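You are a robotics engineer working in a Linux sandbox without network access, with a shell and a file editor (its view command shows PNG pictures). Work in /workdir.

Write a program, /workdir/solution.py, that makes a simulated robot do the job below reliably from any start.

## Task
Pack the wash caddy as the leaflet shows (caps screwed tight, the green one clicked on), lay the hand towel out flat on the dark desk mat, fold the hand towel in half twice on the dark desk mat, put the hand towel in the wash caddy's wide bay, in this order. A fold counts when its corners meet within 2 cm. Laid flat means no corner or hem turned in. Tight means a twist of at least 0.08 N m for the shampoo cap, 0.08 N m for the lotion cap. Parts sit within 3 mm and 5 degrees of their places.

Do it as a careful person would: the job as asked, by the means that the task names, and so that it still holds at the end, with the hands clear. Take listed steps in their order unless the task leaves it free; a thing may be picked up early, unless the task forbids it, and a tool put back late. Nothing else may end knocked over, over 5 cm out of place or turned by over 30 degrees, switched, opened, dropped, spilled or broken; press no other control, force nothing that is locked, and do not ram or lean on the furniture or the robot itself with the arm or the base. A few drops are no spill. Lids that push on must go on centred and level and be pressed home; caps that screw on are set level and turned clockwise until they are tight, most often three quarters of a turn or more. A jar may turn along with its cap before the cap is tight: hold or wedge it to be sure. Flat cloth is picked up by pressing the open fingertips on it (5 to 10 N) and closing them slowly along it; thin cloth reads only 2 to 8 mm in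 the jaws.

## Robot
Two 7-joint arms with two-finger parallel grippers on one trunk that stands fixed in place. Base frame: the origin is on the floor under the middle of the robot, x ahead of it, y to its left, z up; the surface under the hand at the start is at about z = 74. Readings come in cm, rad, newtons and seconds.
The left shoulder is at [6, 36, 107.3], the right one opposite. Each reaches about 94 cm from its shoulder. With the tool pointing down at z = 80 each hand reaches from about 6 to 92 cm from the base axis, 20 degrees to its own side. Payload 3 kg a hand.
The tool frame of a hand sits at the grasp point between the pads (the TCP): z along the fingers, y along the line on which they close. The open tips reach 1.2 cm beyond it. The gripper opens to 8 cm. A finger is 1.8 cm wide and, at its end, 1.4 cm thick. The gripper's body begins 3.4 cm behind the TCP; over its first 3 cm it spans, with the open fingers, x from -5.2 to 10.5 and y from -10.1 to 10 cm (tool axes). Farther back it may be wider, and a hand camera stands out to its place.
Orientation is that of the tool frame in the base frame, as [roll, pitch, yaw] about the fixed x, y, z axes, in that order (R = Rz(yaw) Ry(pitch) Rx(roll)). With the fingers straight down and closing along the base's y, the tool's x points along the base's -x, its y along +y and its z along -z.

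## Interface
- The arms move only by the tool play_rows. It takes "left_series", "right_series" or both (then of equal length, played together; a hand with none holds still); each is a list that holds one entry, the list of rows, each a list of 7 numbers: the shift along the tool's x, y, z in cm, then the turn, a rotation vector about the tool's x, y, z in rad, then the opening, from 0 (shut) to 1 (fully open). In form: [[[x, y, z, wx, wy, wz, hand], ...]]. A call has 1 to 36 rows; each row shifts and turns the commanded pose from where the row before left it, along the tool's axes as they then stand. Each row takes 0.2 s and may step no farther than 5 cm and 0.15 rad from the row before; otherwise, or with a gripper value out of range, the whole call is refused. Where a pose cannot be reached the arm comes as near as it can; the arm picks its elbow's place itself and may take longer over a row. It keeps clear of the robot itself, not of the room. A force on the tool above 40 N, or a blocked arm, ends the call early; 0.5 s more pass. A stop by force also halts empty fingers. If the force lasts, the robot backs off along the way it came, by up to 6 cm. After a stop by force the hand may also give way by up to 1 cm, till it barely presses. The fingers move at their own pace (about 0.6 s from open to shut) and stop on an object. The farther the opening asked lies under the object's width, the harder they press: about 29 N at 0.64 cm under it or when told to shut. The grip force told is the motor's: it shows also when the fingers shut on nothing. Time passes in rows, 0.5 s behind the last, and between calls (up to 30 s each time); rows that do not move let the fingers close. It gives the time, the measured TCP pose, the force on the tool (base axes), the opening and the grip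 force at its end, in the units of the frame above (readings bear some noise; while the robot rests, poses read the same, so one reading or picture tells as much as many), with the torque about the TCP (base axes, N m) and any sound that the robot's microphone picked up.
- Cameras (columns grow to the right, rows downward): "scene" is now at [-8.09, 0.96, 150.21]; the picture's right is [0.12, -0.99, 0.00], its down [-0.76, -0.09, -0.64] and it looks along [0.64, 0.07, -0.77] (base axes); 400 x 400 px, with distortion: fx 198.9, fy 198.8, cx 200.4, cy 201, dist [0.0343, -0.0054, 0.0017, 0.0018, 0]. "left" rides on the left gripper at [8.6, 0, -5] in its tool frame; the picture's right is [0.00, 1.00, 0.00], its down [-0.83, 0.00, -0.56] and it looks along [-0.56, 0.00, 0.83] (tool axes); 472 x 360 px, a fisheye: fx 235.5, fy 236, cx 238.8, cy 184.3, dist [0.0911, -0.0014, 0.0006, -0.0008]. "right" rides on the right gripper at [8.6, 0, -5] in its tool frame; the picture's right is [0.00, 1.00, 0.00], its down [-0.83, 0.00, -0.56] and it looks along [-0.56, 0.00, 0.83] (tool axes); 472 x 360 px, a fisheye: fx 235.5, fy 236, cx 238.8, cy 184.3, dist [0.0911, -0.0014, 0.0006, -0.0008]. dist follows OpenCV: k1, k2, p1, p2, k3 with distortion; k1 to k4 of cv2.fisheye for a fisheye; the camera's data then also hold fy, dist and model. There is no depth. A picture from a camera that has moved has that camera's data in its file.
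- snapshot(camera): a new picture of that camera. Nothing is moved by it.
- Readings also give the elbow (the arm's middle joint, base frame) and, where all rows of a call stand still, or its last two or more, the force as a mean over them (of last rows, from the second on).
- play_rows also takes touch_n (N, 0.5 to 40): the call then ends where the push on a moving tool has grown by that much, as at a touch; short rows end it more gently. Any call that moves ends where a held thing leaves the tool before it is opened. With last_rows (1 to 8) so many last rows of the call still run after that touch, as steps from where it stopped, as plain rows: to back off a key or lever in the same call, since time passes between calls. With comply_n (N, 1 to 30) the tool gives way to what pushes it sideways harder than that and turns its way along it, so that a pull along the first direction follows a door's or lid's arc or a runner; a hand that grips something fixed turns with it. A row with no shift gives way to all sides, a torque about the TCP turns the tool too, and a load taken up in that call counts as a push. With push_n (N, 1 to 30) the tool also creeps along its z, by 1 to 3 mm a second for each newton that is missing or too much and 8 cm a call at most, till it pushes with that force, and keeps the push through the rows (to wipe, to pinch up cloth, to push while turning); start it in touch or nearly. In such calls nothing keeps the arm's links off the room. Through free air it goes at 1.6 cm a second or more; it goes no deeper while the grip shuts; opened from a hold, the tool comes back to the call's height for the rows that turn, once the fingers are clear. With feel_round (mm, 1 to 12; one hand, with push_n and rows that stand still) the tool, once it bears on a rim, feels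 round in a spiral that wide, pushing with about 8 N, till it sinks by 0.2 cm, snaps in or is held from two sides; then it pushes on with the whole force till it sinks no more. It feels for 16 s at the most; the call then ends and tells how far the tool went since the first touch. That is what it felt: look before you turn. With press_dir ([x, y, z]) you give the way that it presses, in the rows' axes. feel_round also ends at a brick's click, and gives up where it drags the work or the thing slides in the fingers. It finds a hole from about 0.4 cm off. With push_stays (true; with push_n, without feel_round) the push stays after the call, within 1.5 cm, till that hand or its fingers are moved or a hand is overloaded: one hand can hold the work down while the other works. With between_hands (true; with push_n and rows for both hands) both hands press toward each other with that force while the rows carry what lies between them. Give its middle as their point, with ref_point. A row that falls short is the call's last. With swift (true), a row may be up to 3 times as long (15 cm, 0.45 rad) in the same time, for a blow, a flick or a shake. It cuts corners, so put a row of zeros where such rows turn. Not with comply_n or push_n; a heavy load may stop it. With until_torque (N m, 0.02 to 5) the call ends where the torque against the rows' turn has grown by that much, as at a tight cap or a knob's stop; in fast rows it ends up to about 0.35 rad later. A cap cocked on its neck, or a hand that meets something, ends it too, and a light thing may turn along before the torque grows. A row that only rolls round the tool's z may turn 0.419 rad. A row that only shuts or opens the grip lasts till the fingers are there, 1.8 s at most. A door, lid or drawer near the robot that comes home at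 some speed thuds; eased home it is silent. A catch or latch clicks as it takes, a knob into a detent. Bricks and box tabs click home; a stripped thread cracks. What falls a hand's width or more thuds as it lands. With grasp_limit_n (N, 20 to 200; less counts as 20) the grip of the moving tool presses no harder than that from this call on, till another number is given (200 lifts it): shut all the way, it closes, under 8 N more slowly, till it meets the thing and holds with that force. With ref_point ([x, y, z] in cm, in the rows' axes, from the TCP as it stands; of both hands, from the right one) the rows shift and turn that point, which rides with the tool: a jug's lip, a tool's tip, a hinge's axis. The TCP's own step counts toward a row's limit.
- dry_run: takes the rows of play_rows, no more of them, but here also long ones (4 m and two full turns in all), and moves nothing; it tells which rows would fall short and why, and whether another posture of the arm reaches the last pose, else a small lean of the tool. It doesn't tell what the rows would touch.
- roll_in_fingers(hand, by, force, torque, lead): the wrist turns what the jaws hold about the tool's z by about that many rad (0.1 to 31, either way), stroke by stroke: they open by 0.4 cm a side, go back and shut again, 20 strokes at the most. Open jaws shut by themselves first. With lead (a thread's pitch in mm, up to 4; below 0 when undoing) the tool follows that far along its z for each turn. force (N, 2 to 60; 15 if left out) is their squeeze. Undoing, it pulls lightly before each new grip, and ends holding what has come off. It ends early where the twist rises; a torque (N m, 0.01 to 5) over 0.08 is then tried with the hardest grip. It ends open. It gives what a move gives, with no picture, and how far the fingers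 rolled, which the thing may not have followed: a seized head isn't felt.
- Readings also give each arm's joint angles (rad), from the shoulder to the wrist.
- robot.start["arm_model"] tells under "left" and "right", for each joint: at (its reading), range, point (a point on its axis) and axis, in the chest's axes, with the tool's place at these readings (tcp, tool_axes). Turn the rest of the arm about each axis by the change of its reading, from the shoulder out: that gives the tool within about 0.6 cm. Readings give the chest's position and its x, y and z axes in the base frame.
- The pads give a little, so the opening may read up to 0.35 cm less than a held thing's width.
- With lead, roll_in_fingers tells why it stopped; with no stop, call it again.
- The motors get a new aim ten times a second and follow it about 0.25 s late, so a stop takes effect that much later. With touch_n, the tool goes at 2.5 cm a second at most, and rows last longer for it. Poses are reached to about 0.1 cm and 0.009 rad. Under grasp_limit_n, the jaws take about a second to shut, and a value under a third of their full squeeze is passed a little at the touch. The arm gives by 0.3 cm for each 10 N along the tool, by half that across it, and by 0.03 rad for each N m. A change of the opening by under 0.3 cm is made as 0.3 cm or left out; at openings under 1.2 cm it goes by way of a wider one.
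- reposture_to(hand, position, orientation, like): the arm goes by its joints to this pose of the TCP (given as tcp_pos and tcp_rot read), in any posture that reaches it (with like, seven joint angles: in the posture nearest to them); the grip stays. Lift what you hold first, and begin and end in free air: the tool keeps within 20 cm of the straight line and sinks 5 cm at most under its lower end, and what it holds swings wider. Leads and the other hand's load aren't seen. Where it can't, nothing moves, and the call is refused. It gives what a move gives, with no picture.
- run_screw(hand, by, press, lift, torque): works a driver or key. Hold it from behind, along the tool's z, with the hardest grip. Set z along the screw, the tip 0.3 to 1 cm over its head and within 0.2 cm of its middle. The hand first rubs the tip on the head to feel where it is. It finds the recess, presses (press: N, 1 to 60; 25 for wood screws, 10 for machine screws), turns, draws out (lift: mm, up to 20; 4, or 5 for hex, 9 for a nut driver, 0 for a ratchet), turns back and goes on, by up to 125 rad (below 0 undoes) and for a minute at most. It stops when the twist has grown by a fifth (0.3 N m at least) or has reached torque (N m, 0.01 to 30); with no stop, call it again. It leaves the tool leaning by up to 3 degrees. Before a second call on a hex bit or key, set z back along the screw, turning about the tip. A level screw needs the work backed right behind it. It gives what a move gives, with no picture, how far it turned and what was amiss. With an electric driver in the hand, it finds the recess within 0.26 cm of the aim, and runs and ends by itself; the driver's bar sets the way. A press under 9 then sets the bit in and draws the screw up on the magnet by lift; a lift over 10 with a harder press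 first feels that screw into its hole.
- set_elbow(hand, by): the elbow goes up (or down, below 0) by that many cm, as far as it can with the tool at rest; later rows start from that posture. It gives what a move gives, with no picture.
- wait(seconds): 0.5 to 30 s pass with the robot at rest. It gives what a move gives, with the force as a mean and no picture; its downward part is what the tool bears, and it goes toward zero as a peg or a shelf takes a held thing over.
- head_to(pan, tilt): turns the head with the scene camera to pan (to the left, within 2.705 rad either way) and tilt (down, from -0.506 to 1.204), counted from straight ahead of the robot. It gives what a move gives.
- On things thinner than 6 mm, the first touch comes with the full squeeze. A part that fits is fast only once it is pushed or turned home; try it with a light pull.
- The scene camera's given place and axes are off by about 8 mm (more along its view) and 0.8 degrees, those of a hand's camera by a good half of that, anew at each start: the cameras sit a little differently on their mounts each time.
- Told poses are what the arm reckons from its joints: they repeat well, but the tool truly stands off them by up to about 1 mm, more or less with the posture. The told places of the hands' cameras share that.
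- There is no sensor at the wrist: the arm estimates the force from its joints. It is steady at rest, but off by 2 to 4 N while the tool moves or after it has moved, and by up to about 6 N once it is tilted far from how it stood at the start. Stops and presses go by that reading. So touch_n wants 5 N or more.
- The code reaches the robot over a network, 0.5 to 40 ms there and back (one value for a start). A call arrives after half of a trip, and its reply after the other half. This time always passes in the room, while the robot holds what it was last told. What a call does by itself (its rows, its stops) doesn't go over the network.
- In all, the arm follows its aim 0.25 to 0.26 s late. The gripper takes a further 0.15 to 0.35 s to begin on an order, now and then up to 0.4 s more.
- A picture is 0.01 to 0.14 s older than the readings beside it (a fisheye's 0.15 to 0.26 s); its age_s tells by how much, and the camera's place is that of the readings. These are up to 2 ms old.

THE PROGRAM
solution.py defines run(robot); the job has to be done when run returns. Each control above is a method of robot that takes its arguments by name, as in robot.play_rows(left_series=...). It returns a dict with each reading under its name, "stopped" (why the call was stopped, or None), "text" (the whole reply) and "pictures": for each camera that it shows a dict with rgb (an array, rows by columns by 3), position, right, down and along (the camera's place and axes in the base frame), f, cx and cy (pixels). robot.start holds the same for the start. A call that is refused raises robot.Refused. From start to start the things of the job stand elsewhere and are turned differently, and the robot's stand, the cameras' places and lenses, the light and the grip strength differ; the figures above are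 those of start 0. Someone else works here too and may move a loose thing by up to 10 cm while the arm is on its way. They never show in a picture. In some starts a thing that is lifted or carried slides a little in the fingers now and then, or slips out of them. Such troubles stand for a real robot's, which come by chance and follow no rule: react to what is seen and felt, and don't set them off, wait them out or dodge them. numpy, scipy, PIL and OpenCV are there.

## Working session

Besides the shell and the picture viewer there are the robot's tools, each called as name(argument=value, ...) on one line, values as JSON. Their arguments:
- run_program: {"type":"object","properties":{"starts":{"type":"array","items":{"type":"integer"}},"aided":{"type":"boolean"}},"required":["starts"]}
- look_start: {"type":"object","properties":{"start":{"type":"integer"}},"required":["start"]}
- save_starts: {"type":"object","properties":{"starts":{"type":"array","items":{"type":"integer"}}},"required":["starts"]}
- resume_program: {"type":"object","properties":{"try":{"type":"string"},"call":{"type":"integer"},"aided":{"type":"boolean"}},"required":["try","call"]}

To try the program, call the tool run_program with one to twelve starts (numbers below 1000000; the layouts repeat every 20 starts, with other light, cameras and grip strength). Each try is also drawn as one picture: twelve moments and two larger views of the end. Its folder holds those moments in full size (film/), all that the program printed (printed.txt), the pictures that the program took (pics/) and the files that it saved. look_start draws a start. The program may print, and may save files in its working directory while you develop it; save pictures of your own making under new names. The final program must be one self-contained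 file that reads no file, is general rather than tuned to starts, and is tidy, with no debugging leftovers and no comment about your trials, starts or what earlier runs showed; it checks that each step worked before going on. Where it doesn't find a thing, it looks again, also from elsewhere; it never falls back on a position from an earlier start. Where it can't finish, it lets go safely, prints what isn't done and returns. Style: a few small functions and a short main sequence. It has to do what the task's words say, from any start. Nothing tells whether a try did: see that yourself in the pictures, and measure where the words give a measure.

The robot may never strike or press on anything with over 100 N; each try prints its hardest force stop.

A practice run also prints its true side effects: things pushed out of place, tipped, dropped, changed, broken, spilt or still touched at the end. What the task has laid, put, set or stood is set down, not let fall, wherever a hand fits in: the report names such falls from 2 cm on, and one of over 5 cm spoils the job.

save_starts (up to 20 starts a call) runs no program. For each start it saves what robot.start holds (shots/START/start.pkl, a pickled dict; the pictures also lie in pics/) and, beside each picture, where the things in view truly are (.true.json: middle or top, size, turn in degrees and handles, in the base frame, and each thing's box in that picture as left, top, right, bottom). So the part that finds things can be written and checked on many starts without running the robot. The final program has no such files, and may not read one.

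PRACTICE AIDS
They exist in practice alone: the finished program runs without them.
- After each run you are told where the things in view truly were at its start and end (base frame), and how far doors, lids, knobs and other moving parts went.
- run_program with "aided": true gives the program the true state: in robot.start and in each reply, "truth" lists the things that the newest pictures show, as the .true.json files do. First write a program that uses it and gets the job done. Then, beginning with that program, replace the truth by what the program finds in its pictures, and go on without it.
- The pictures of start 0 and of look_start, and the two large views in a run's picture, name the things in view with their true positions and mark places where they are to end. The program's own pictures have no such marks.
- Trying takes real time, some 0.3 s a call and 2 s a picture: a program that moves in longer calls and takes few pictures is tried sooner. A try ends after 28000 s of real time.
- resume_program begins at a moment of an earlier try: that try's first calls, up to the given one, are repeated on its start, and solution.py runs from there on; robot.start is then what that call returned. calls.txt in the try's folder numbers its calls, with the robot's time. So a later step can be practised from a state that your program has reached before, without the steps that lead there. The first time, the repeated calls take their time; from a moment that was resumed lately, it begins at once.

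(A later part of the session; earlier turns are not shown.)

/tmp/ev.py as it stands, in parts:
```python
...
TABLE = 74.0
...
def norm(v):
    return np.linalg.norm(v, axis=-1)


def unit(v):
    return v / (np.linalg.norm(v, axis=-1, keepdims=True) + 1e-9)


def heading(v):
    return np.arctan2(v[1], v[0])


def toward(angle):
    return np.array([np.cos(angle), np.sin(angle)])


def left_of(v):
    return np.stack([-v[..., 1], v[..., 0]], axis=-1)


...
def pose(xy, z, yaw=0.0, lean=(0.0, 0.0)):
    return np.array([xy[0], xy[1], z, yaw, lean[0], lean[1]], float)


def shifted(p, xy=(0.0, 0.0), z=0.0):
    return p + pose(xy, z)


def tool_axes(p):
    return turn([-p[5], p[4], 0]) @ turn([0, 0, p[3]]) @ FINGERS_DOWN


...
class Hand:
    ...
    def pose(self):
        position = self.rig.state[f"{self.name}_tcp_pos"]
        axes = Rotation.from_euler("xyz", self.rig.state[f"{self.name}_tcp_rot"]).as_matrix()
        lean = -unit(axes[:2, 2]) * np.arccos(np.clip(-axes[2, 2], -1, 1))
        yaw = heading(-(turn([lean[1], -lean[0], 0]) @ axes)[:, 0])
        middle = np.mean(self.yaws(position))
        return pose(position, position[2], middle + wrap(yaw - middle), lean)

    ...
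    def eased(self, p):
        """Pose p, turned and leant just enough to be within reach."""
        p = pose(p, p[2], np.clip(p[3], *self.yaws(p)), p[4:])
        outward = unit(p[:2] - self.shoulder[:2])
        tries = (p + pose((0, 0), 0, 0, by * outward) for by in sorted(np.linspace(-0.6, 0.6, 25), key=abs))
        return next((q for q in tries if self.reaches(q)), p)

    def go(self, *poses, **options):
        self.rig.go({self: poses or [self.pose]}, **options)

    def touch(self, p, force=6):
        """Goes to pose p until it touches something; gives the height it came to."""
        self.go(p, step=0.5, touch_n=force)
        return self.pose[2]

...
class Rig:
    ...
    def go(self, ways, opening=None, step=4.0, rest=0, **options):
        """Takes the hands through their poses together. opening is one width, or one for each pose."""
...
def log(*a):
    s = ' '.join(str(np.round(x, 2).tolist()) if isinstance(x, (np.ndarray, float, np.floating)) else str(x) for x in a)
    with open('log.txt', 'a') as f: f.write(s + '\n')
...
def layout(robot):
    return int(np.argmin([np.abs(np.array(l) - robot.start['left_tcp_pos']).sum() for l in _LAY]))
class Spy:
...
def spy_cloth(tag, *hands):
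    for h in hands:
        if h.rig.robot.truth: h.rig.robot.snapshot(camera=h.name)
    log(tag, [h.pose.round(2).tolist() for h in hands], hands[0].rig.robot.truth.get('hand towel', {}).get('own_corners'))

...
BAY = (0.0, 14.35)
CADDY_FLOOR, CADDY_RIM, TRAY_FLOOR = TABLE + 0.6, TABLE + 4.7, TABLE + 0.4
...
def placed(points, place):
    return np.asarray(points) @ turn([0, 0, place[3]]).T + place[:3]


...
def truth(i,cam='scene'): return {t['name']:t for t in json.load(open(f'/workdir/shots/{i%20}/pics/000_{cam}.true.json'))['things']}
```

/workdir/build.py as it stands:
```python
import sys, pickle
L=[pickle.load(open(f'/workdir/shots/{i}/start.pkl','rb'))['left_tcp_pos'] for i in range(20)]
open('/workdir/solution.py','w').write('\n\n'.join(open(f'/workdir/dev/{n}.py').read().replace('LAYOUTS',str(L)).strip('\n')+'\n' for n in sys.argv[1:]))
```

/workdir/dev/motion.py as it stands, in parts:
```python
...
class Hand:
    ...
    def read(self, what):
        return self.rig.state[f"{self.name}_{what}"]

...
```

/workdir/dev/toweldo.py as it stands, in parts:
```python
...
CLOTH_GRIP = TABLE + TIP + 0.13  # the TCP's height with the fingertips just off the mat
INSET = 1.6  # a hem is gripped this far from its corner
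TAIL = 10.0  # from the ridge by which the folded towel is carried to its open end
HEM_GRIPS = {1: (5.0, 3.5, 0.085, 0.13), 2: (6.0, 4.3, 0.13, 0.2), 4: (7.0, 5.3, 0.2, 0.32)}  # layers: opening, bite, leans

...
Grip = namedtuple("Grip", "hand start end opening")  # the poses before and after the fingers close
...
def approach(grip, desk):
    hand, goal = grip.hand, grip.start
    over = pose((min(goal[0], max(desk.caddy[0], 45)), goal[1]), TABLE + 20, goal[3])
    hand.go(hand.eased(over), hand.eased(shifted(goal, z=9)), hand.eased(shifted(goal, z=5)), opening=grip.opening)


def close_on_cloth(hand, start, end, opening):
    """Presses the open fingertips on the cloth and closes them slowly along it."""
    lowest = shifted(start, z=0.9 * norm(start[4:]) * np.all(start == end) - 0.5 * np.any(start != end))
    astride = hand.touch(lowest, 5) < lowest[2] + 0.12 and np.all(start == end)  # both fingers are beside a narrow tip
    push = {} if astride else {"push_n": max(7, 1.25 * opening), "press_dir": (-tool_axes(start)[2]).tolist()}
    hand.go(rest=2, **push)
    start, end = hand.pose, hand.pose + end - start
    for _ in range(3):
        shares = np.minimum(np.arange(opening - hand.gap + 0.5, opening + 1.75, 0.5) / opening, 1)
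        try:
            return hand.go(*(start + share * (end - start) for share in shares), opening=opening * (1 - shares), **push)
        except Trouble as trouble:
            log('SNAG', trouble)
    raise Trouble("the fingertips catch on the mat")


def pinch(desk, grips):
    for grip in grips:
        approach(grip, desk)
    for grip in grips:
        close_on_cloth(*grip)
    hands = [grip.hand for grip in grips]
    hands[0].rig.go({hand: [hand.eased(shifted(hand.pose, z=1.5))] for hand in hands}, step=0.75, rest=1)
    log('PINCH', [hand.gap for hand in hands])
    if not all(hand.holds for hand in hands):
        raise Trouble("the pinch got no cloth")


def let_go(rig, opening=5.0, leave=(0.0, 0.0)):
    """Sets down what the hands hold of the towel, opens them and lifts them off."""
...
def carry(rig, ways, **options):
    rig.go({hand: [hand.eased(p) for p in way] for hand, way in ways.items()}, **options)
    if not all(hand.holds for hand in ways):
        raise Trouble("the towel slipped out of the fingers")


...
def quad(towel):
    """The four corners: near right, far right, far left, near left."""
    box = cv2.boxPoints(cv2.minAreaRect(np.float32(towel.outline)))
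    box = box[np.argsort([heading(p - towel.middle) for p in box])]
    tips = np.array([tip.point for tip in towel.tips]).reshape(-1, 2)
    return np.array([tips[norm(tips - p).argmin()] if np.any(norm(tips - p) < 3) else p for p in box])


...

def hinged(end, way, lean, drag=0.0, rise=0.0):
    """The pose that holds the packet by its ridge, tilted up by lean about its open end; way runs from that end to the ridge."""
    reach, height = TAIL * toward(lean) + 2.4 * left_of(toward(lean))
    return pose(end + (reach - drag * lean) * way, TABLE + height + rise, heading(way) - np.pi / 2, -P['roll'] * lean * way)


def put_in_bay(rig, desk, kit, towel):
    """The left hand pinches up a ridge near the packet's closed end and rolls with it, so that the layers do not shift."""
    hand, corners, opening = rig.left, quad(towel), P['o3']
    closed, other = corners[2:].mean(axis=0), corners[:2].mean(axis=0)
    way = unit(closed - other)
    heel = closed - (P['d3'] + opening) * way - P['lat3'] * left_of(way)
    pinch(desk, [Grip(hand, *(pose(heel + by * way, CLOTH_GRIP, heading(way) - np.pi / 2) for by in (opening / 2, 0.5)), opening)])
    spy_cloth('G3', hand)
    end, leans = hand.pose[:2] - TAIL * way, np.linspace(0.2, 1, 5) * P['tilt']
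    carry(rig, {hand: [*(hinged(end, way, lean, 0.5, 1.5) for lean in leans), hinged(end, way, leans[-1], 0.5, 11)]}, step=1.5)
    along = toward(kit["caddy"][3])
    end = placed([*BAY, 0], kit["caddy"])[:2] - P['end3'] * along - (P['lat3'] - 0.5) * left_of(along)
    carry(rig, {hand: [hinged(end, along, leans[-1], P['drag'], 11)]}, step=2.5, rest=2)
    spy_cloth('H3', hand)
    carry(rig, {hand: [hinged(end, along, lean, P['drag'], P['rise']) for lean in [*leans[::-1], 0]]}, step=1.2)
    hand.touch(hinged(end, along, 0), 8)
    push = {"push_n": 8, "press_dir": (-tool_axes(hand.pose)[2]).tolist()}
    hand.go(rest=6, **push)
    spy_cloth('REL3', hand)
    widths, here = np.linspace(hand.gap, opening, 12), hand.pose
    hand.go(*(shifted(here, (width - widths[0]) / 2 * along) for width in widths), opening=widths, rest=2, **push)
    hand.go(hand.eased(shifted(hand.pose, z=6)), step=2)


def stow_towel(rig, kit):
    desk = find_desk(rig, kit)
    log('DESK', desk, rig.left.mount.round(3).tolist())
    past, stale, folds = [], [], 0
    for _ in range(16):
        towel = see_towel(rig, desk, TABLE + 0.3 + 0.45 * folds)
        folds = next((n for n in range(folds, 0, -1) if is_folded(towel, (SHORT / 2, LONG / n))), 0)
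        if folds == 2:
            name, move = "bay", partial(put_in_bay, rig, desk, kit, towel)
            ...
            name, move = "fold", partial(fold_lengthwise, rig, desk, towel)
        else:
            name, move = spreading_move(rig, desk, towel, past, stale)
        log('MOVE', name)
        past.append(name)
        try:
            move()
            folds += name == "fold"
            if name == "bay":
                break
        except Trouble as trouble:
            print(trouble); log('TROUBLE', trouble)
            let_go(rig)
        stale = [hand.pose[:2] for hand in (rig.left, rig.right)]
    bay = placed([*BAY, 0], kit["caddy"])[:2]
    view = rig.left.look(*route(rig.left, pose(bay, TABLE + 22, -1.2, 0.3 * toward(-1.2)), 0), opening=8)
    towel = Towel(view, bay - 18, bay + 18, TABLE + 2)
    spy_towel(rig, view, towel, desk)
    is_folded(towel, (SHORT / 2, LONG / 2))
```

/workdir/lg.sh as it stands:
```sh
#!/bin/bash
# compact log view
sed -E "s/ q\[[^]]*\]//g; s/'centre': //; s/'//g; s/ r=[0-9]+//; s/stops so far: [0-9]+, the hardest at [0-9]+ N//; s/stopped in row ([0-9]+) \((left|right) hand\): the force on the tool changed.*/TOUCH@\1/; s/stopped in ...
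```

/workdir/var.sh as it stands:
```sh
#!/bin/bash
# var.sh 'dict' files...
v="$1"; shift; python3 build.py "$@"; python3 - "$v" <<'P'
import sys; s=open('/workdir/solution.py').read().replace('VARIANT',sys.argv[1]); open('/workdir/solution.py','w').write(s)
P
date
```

View /workdir/v/a.png

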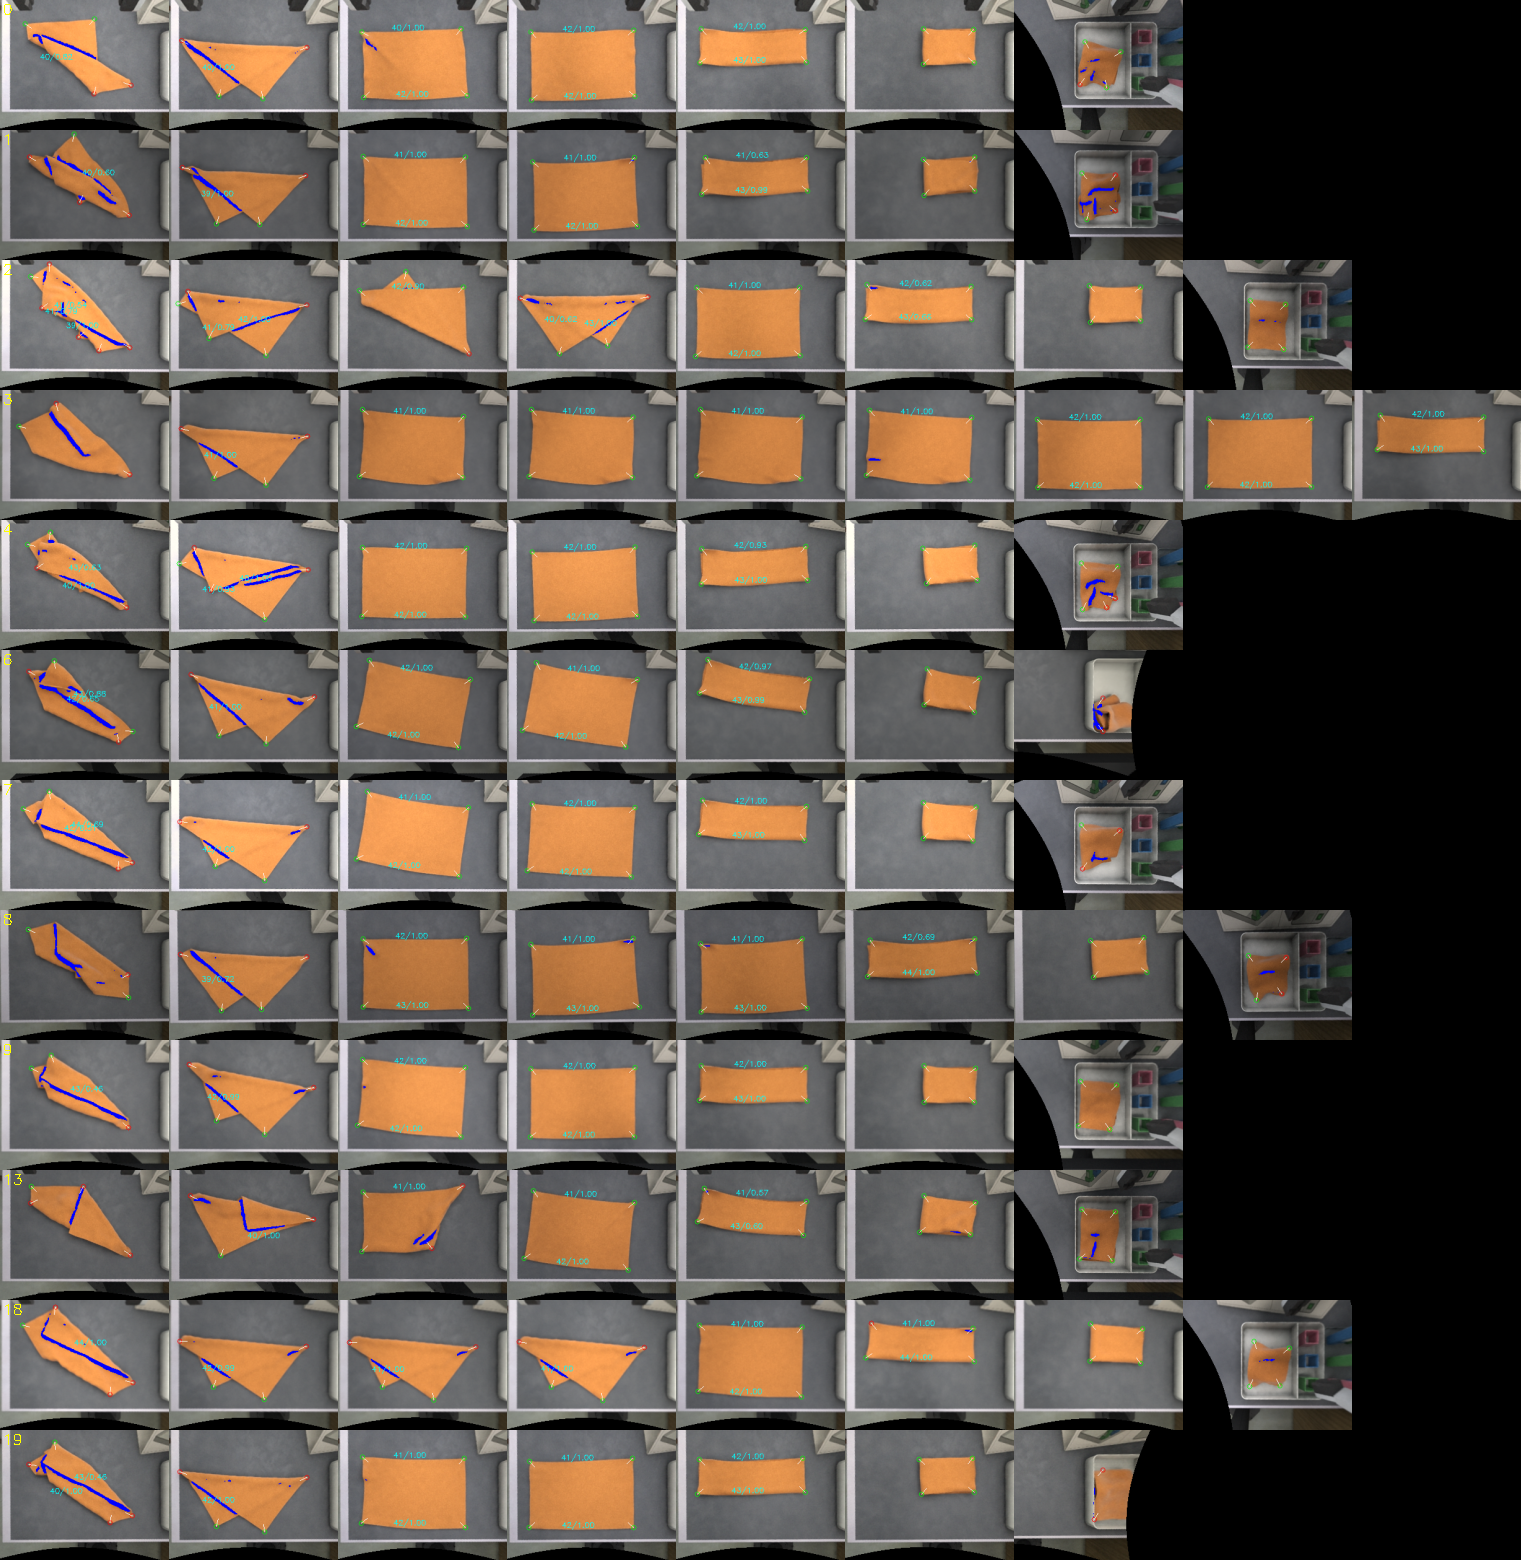

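```bash
cd /workdir
for r in 019 020 021; do ls runs/${r}_start7; grep -E "^(VAR|S|G|H|D|E) " runs/${r}_start7/log.txt | cut -c1-200; done; ls runs | grep -v _start; ./lg.sh runs/023_start3/log.txt | grep -B6 -A1 TROUBLE | cut -c1-250;  ./lg.sh runs/023_start18/log.txt | grep -B9 TROUBLE | cut -c1-200 | head -24
```

```text
calls.txt
film
film.png
log.txt
pics
printed.txt
solution.py
top01.png
VAR {'o': 8, 'f': 10, 'f2': 6, 's': 2, 'turn': 0, 'back': 1}
G [60.01, 9.33, 76.7, -1.61, -0.0, 0.0] 1.64 [[64.5, 4.3, 76.9], [64.6, 2.6, 75.7], [64.7, 1.6, 75.1], [64.4, 2.3, 74.3]] M 2.71
H [59.78, 9.43, 89.46, -1.61, 0.01, -0.0] 1.61 [[63.6, 3.6, 87.8], [63.4, 2.3, 86.2], [63.3, 1.7, 85.5], [62.4, 2.9, 83.3]] M 1.92
D [50.5, -22.42, 79.01, 0.01, -0.0, 0.0] 1.49 [[56.0, -18.6, 77.4], [57.3, -18.2, 76.9], [58.5, -18.6, 75.7], [56.4, -18.3, 75.2]] M 2.5
E [50.54, -22.47, 89.68, -0.0, 0.01, -0.0] 8.0 [[56.9, -17.0, 76.6], [57.4, -17.0, 76.0], [58.6, -18.0, 75.3], [56.6, -17.8, 74.9]] M 2.01
G [50.63, -22.58, 77.26, 0.0, -0.0, 0.01] 2.29 [[56.4, -18.8, 76.1], [56.6, -18.9, 75.5], [57.6, -19.6, 74.9], [56.0, -20.9, 74.8]] M 2.14
H [50.41, -22.33, 89.27, 0.0, 0.0, -0.01] 2.17 [[56.2, -18.7, 88.1], [56.5, -18.8, 87.4], [57.3, -19.5, 86.8], [55.6, -20.7, 86.6]] M 2.1
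D [60.03, 9.35, 77.48, -1.62, 0.0, -0.0] 2.01 [[63.9, 3.9, 76.5], [63.6, 3.4, 75.4], [63.1, 2.6, 74.8], [61.6, 4.3, 74.3]] M 2.33
E [59.75, 9.47, 89.71, -1.61, -0.01, 0.0] 7.97 [[65.1, 2.8, 76.3], [65.3, 2.5, 75.6], [65.0, 2.0, 74.7], [62.0, 3.4, 74.2]] M 3.42
VAR {'o': 8, 'f': 10, 'f2': 6, 's': 0, 'turn': 1.57}
calls.txt
film
film.png
log.txt
pics
printed.txt
solution.py
VAR {'o': 8, 'o2': 8, 'f': 10, 'f2': 8, 'd': 3, 'lat': 4, 'k1': 1, 'k2': 1, 'drag': 8}
S 79.53 7.97 D [3.62, -6.43, -5.13] CBA [[0.1, -0.8, 0.9], [0.2, 0.2, 1.5], [-0.5, 0.9, 2.8]] M 1.8
G 76.73 1.95 D [3.63, -3.93, -2.33] CBA [[0.1, -0.7, 0.9], [0.1, 0.3, 1.4], [-1.4, 1.3, 2.2]] M 2.5
H 93.14 1.83 D [4.02, -1.47, -6.04] CBA [[0.3, -1.1, 0.6], [-0.2, -1.7, 2.6], [-1.9, -1.7, 4.4]] M 2.48
D 78.07 1.77 D [3.49, -0.95, -3.27] CBA [[0.1, -4.0, 0.7], [0.1, -2.9, 1.3], [-1.1, -1.9, 2.5]] M 4.0
E 88.88 8.0 D [3.3, 0.47, -13.98] CBA [[0.4, -7.0, 0.2], [0.6, -5.9, 0.8], [0.4, -4.8, 1.5]] M 7.01
calls.txt
film
film.png
log.txt
pics
printed.txt
solution.py
VAR {'o': 8, 'o2': 8, 'f': 10, 'f2': 8, 'd': 2.5, 'lat': 7, 'k1': -1, 'k2': -1, 'drag': 12, 'end': 11.5}
S 79.49 7.97 D [6.43, -13.75, -5.09] CBA [[0.1, -0.8, 0.9], [0.2, 0.2, 1.5], [-0.5, 0.9, 2.8]] M 1.8
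G 76.6 1.64 D [6.43, -10.6, -2.2] CBA [[0.1, -0.7, 1.0], [-0.0, 0.2, 1.6], [-0.6, 1.3, 3.0]] M 2.12
H 97.16 1.61 D [5.6, -0.53, -15.26] CBA [[-0.2, -1.2, 1.0], [0.9, -3.8, 4.1], [0.5, -4.3, 5.8]] M 4.32
D 77.51 1.55 D [4.94, -11.37, -2.61] CBA [[1.0, -0.8, 0.9], [1.1, 0.1, 1.7], [1.0, 1.9, 2.8]] M 2.7
E 88.79 8.0 D [5.13, -14.46, -13.89] CBA [[0.9, -0.8, 0.8], [1.0, 0.2, 1.7], [1.0, 1.9, 2.7]] M 2.7
LEAF [82.9,-26.4,87.3] [53.5,-27.0,76.3]
TOP 4 0.98 [([44.3,1.3],1),([69.1,1.0],1),([71.8,41.9],1),([44.9,43.1],1)] [[71.2,41.7,75.1],[45.0,42.9,74.7],[46.3,2.7,74.3],[68.7,1.3,75.0]] 0.96
FLAT? [28.58,41.03,26.94,41.89] 0.98 [np.True_,np.True_,np.True_,np.True_] 0.0
MOVES [hem,diagonal,diagonal,faint hem,tip,tip,tip,tip,middle]
MOVE hem
 #61 t=148.0 r:p[60.68,2.7,89.18] F[0.8,-0.5,0.0] g5.01 right hand out of reach,approached as far as the arm can: row 16 (row 16: the arm would meet the other arm; short by 1.9 cm and 0.035 rad)
TROUBLE a pose was out of reach
 #62 t=152.1 r:p[50.38,-46.61,100.0] F[1.9,-0.1,0.4] g5.01
--
 #69 t=169.5 {push_n: 7,press_dir: [0.0,0.08,1.0]} r:p[44.16,2.68,75.64] F[-1.2,1.1,6.3] g0.13
 #70 t=172.2 {touch_n: 5} l:p[45.67,41.25,75.71] F[-3.4,1.7,0.6] g5.01 TOUCH@11
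 #71 t=173.3 {push_n: 7,press_dir: [0.2,-0.08,0.98]} l:p[45.68,41.25,75.66] F[-2.2,-0.3,8.3] g4.99
 #72 t=176.4 {push_n: 7,press_dir: [0.2,-0.08,0.98]} l:p[48.26,40.98,75.59] F[-2.6,3.5,6.5] g0.46
 #73 t=178.1 l:p[48.22,40.92,76.89] F[-1.7,0.9,-0.2] g0.43 r:p[44.12,2.63,77.08] F[-1.1,-0.1,0.8] g0.0
PINCH [0.0,0.43]
TROUBLE the pinch got no cloth
 #74 t=179.8 l:p[48.22,40.92,76.89] F[-1.7,1.1,-0.4] g4.99 r:p[44.11,2.63,77.08] F[-1.1,0.0,0.7] g4.99
--
 #83 t=206.0 {push_n: 7,press_dir: [0.0,0.08,1.0]} r:p[44.28,2.95,75.7] F[-0.8,1.1,7.1] g0.04
 #84 t=208.7 {touch_n: 5} l:p[45.98,41.58,75.69] F[-1.4,2.7,0.3] g4.98 TOUCH@11
 #85 t=209.8 {push_n: 7,press_dir: [0.2,-0.08,0.98]} l:p[45.99,41.58,75.67] F[-2.1,2.2,6.9] g4.98
 #86 t=212.9 {push_n: 7,press_dir: [0.2,-0.08,0.98]} l:p[48.63,41.37,75.74] F[-1.3,3.1,8.1] g0.29
 #87 t=214.8 l:p[48.55,41.28,76.91] F[-0.9,2.1,-1.8] g0.29 r:p[44.29,2.92,77.26] F[-0.3,-0.5,0.1] g0.01
PINCH [0.01,0.29]
TROUBLE the pinch got no cloth
 #88 t=216.5 l:p[48.55,41.27,76.91] F[-0.9,1.9,-2.0] g4.99 r:p[44.29,3.01,77.24] F[-0.7,-0.7,-0.5] g4.96
 #45 t=107.1 l:p[63.04,50.21,80.3] F[1.1,-2.4,-0.3] g3.98
 #46 t=109.9 {touch_n: 5} r:p[41.19,19.02,75.57] F[0.7,-2.4,0.9] g4.97 TOUCH@11
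 #47 t=111.1 {push_n: 7,press_dir: [0.0,0.08,1.0]} r:p[41.19,19.02,75.56] F[-0.6,-5.4,6.6] g4.95
 #48 t=114.2 {push_n: 7,press_dir: [0.0,0.08,1.0]} r:p[43.3,17.68,75.5] F[0.2,-0.7,7.3] g0.43
 #49 t=116.1 {touch_n: 5} l:p[63.0,50.14,77.77] F[-0.5,0.7,2.1] g3.98 TOUCH@7
 #50 t=117.2 {push_n: 7,press_dir: [0.0,-0.0,1.0]} l:p[63.05,50.21,77.41] F[0.0,-0.6,4.2] g3.98
 #51 t=123.4 {push_n: 7,press_dir: [0.0,-0.0,1.0]} l:p[63.06,50.19,75.68] F[1.3,-0.6,5.9] g0.0
 #52 t=124.5 l:p[63.03,50.18,77.06] F[0.8,-0.9,-0.3] g0.0 r:p[43.31,17.69,76.98] F[1.7,-0.3,0.8] g0.45
PINCH [0.45,0.0]
TROUBLE the pinch got no cloth
--
 #59 t=145.5 l:p[62.38,49.84,80.18] F[2.0,-2.9,2.0] g3.94
 #60 t=148.6 {touch_n: 5} r:p[41.0,18.8,75.53] F[1.1,-1.3,1.5] g4.97 TOUCH@12
 #61 t=149.7 {push_n: 7,press_dir: [0.0,0.08,1.0]} r:p[41.0,18.81,75.51] F[0.0,-4.6,7.3] g4.95
 #62 t=152.8 {push_n: 7,press_dir: [0.0,0.08,1.0]} r:p[43.07,17.46,75.49] F[-0.3,-1.4,7.6] g0.43
 #63 t=154.6 {touch_n: 5} l:p[62.41,49.79,78.25] F[-1.3,-0.8,1.0] g3.94 TOUCH@6
 #64 t=155.7 {push_n: 7,press_dir: [0.0,-0.0,1.0]} l:p[62.4,49.77,77.71] F[-0.1,-0.5,0.9] g3.94
 #65 t=160.8 {push_n: 7,press_dir: [0.0,-0.0,1.0]} l:p[62.46,49.77,75.68] F[-0.4,0.8,6.5] g0.0
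 #66 t=162.0 l:p[62.43,49.77,76.93] F[-0.2,-0.7,0.1] g0.0 r:p[43.03,17.46,77.0] F[-0.6,-1.8,2.0] g0.43
PINCH [0.43,0.0]
TROUBLE the pinch got no cloth
```

```bash
cd /workdir && python3 - <<'E'
s=open('/workdir/dev/toweldo.py').read()
def sub(a,b):
    global s
    assert s.count(a)==1,(s.count(a),a)
    s=s.replace(a,b)
sub("    hand.go(rest=2, **push)\n    start, end","    hand.go(rest=2 + int(max(hand.pose[2] - CLOTH_GRIP, 0) / 0.35), **push)\n    start, end")
sub("    for grip in grips:\n        approach(grip, desk)","    for grip in grips[::-1]:\n        approach(grip, desk)")
a=s.index('def hinged'); b=s.index('def stow_towel')
s=s[:a]+'''def put_in_bay(rig, desk, kit, towel):
    """The left hand pinches up a ridge near the packet's closed end, draws the packet out in the bay and spreads the ridge."""
    hand, corners, opening = rig.left, quad(towel), P['o3']
    closed, other = corners[2:].mean(axis=0), corners[:2].mean(axis=0)
    way = unit(closed - other)
    heel = closed - (P['d3'] + opening) * way - P['lat3'] * left_of(way)
    pinch(desk, [Grip(hand, *(pose(heel + by * way, CLOTH_GRIP, heading(way) - np.pi / 2) for by in (opening / 2, 0.5)), opening)])
    spy_cloth('G3', hand)
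    here, along = hand.pose, toward(kit["caddy"][3])
    carry(rig, {hand: [pose(here[:2] - back * way, TABLE + z, here[3]) for back, z in ((2, 8.5), (6, 15.5), (7, 24))]}, step=2)
    last = placed([*BAY, 0], kit["caddy"])[:2] + (11 - P['d3'] - opening) * along - (P['lat3'] - 0.5) * left_of(along)
    def at(back, side, z, lean=0, turn=0):
        return pose(last - back * along - side * left_of(along), TABLE + z, heading(along) - np.pi / 2 + turn, lean * along)
    for n, (name, path) in enumerate(P['paths']):
        if n:
            carry(rig, {hand: [at(2, 0, 8.5), at(6, 0, 15.5), at(7, 0, 24)]}, step=2)
        carry(rig, {hand: [at(*path[0][:2], 24, *path[0][3:])]}, step=2.5, rest=2)
        if not n:
            spy_cloth('H3', hand)
        carry(rig, {hand: [at(*p) for p in path]}, step=1.3)
        hand.touch(hand.eased(pose(hand.pose, TABLE + 2.6, hand.pose[3])), 8)
        push = {"push_n": 8, "press_dir": (-tool_axes(hand.pose)[2]).tolist()}
        hand.go(rest=6, **push)
        spy_cloth('X' + name, hand)
    spy_cloth('REL3', hand)
    widths, here = np.linspace(hand.gap, opening, 12), hand.pose
    hand.go(*(shifted(here, (width - widths[0]) / 2 * along) for width in widths), opening=widths, rest=2, **push)
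    hand.go(hand.eased(shifted(hand.pose, z=6)), step=2)


'''+s[b:]
sub('''            if name == "bay":
                break
        except Trouble as trouble:
            print(trouble); log('TROUBLE', trouble)
            let_go(rig)
''','''        except Trouble as trouble:
            print(trouble); log('TROUBLE', trouble)
            let_go(rig)
        if name == "bay":
            break
''')
sub('''TAIL = 10.0  # from the ridge by which the folded towel is carried to its open end\n''','')
open('/workdir/dev/toweldo.py','w').write(s)
E
cat > dev/mt.py <<'E'
P = {}
PATHS = dict(
 a=[(12,0,17),(7.2,0,12),(3,0,8),(0,0,5.5)],
 b=[(16.5,0,14),(12,0,11),(6,0,9),(0,0,6.5)],
 c=[(12,1.5,17),(7.2,1.3,12),(3,0,8),(0,-2,5.5)],
 d=[(10,0,17,.4),(6,0,12,.4),(2.5,0,8,.25),(0,0,5.5)],
 e=[(14,0,17,-.4),(8,0,12,-.4),(3,0,8,-.25),(0,0,5.5)],
 f=[(12,0,16),(7.5,0,9.5),(4,0,5.5),(-1,0,5)],
 g=[(12,0,17),(2,0,12),(-1,0,9),(-1,0,5.5)],
 h=[(12,0,17),(7.2,0,12),(4,0,8),(3,1.2,7),(2,-1.2,6.5),(1,1.2,6),(0,-1.2,5.5),(-.5,0,5.5)])
def run(robot):
    rig = Rig(Spy(robot))
    V = VARIANT
    P.update(V['base']); P.update(V.get(layout(robot), {})); log('P', P)
    k = layout(robot) % len(P['order']); P['paths'] = [(n, PATHS[n]) for n in P['order'][k:] + P['order'][:k]]
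    c = rig.robot.truth['wash caddy']['centre']
    try:
        stow_towel(rig, {'caddy': np.array([c[0], c[1] - 9.75, CADDY_FLOOR, 0])})
    except Trouble as t:
        log('GIVE UP', t); print('give up', t)
E
cat > xl.py <<'E'
# change of the corners (rel. D; lateral, along) for each trial lay: xl.py RUN
import sys,glob,re,numpy as np,ast
def f(v): return '('+','.join(f'{x:4.1f}' for x in v)+')'
def M(C): return max(np.linalg.norm(a[:2]-b[:2]) for a in C for b in C)
al={}
for d in sorted(glob.glob(f'/workdir/runs/{sys.argv[1]}_start*'),key=lambda d:int(d.split('start')[1])):
    L=open(d+'/log.txt').read().split('\n'); Pm=ast.literal_eval(L[0][2:]); out=[]
    for l in L:
        if l.startswith('TOP'):
            m=re.search(r'(\[\[[-\d., \[\]]*\]\]) ([\d.]+)$',l)
            if m: last=np.array(ast.literal_eval(m.group(1)))
        if re.match(r'(G1|G3|X\w) ',l):
            tag,rest=l.split(' ',1); a,b=rest.split(']] [['); H=np.array(ast.literal_eval(a+']]')); C=np.array(ast.literal_eval('[['+b))
            if tag=='G1': c=last[:,:2]-last[:,:2].mean(0); o=np.argsort(np.arctan2(c[:,1],c[:,0]))[[1,0,3,2]]; continue
            y=H[0][3]; R=np.array([[np.cos(y),np.sin(y)],[-np.sin(y),np.cos(y)]]); rel=lambda C:(C[o][:,:2]-H[0][:2])@R.T
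            if tag=='G3': pre=rel(last); out.append(f'lat3={Pm["lat3"]} d3={Pm["d3"]} pre '+''.join(f(x) for x in pre[1:]-pre[0])); continue
            ch=rel(C)-pre; e=np.r_[ch.mean(0),(ch[1:]-ch[0]).ravel(),M(ch),M(rel(C))]
            al.setdefault((tag,Pm['lat3'],Pm['d3']),[]).append(e); al.setdefault((tag,-9,0),[]).append(e)
            out.append(f'{tag[1]}{M(rel(C)):.1f}'+(''.join(f(x) for x in ch[1:]-ch[0]) if '-v' in sys.argv else ''))
    print(d.split('_')[-1][5:],' '.join(out))
for k in sorted(al,key=lambda k:(k[1:],k[0])):
    e=np.array(al[k]); print(k,len(e),'all'+f(e[:,:2].mean(0)),'CBA',''.join(f(x) for x in np.median(e[:,2:8],0).reshape(3,2)),'sd',f(e[:,2:8].std(0)),'Mch,M',f(np.median(e[:,8:],0)))
E
./var.sh "{'base':dict(aside=.2,slack=.4,firm=1.7,lays=2,lean1=0,spread=0,shift1=.8,short1=3.4,twist1=.1,z1=3.0,open1=5,in2=9.3,short2=3.4,lat2=0.5,z2=5,lean2=.55,o3=8,d3=2.5,lat3=0,order='abcdefgh'), **{k:dict(lat3=2) for k in (1,4,8,13)}, **{k:dict(lat3=3.5) for k in (2,6,18,19)}}" base dbg kitsee kitdo towelsee toweldo mt; for s in 6 9; do python3 fake.py 023 $s 2>&1 | tail -5; done; ./lg.sh /tmp/fake/log.txt | tail -14
```

```text
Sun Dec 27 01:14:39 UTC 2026
6 tip diagonal hem hem fold fold bay
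9 tip diagonal hem hem fold fold bay
 #133 t=0.0 l:p[37.0,-6.9,98.0] F[0.0,0.0,0.0] g0.4 
 #134 t=0.0 l:p[32.0,-6.9,98.0] F[0.0,0.0,0.0] g0.4 
 #135 t=0.0 l:p[44.0,-6.9,79.5] F[0.0,0.0,0.0] g0.4 
 #136 t=0.0 {touch_n: 8} l:p[44.0,-6.9,76.6] F[0.0,0.0,0.0] g0.4 
 #137 t=0.0 {push_n: 8,press_dir: [-0.0,-0.0,1.0]} l:p[44.0,-6.9,76.6] F[0.0,0.0,0.0] g0.4 
Xa [[44.0,-6.9,76.6,-1.57,-0.0,0.0]]
REL3 [[44.0,-6.9,76.6,-1.57,-0.0,0.0]]
 #138 t=0.0 {push_n: 8,press_dir: [-0.0,-0.0,1.0]} l:p[47.8,-6.9,76.6] F[0.0,0.0,0.0] g8.0 
 #139 t=0.0 l:p[47.8,-6.9,82.6] F[0.0,0.0,0.0] g8.0 
 #140 t=0.0 l:p[43.5,-7.4,96.0] F[0.0,0.0,0.0] g8.0 
 #141 snap left
LEAF None [np.float64(43.5),np.float64(-12.0)]
TOP 8 0.23 [([32.3,-11.1],1),([50.3,-14.0],1),([51.7,0.6],1),([33.8,1.5],1)] None None
FOLDED? [15.36,18.5] 0.23 0.0
```

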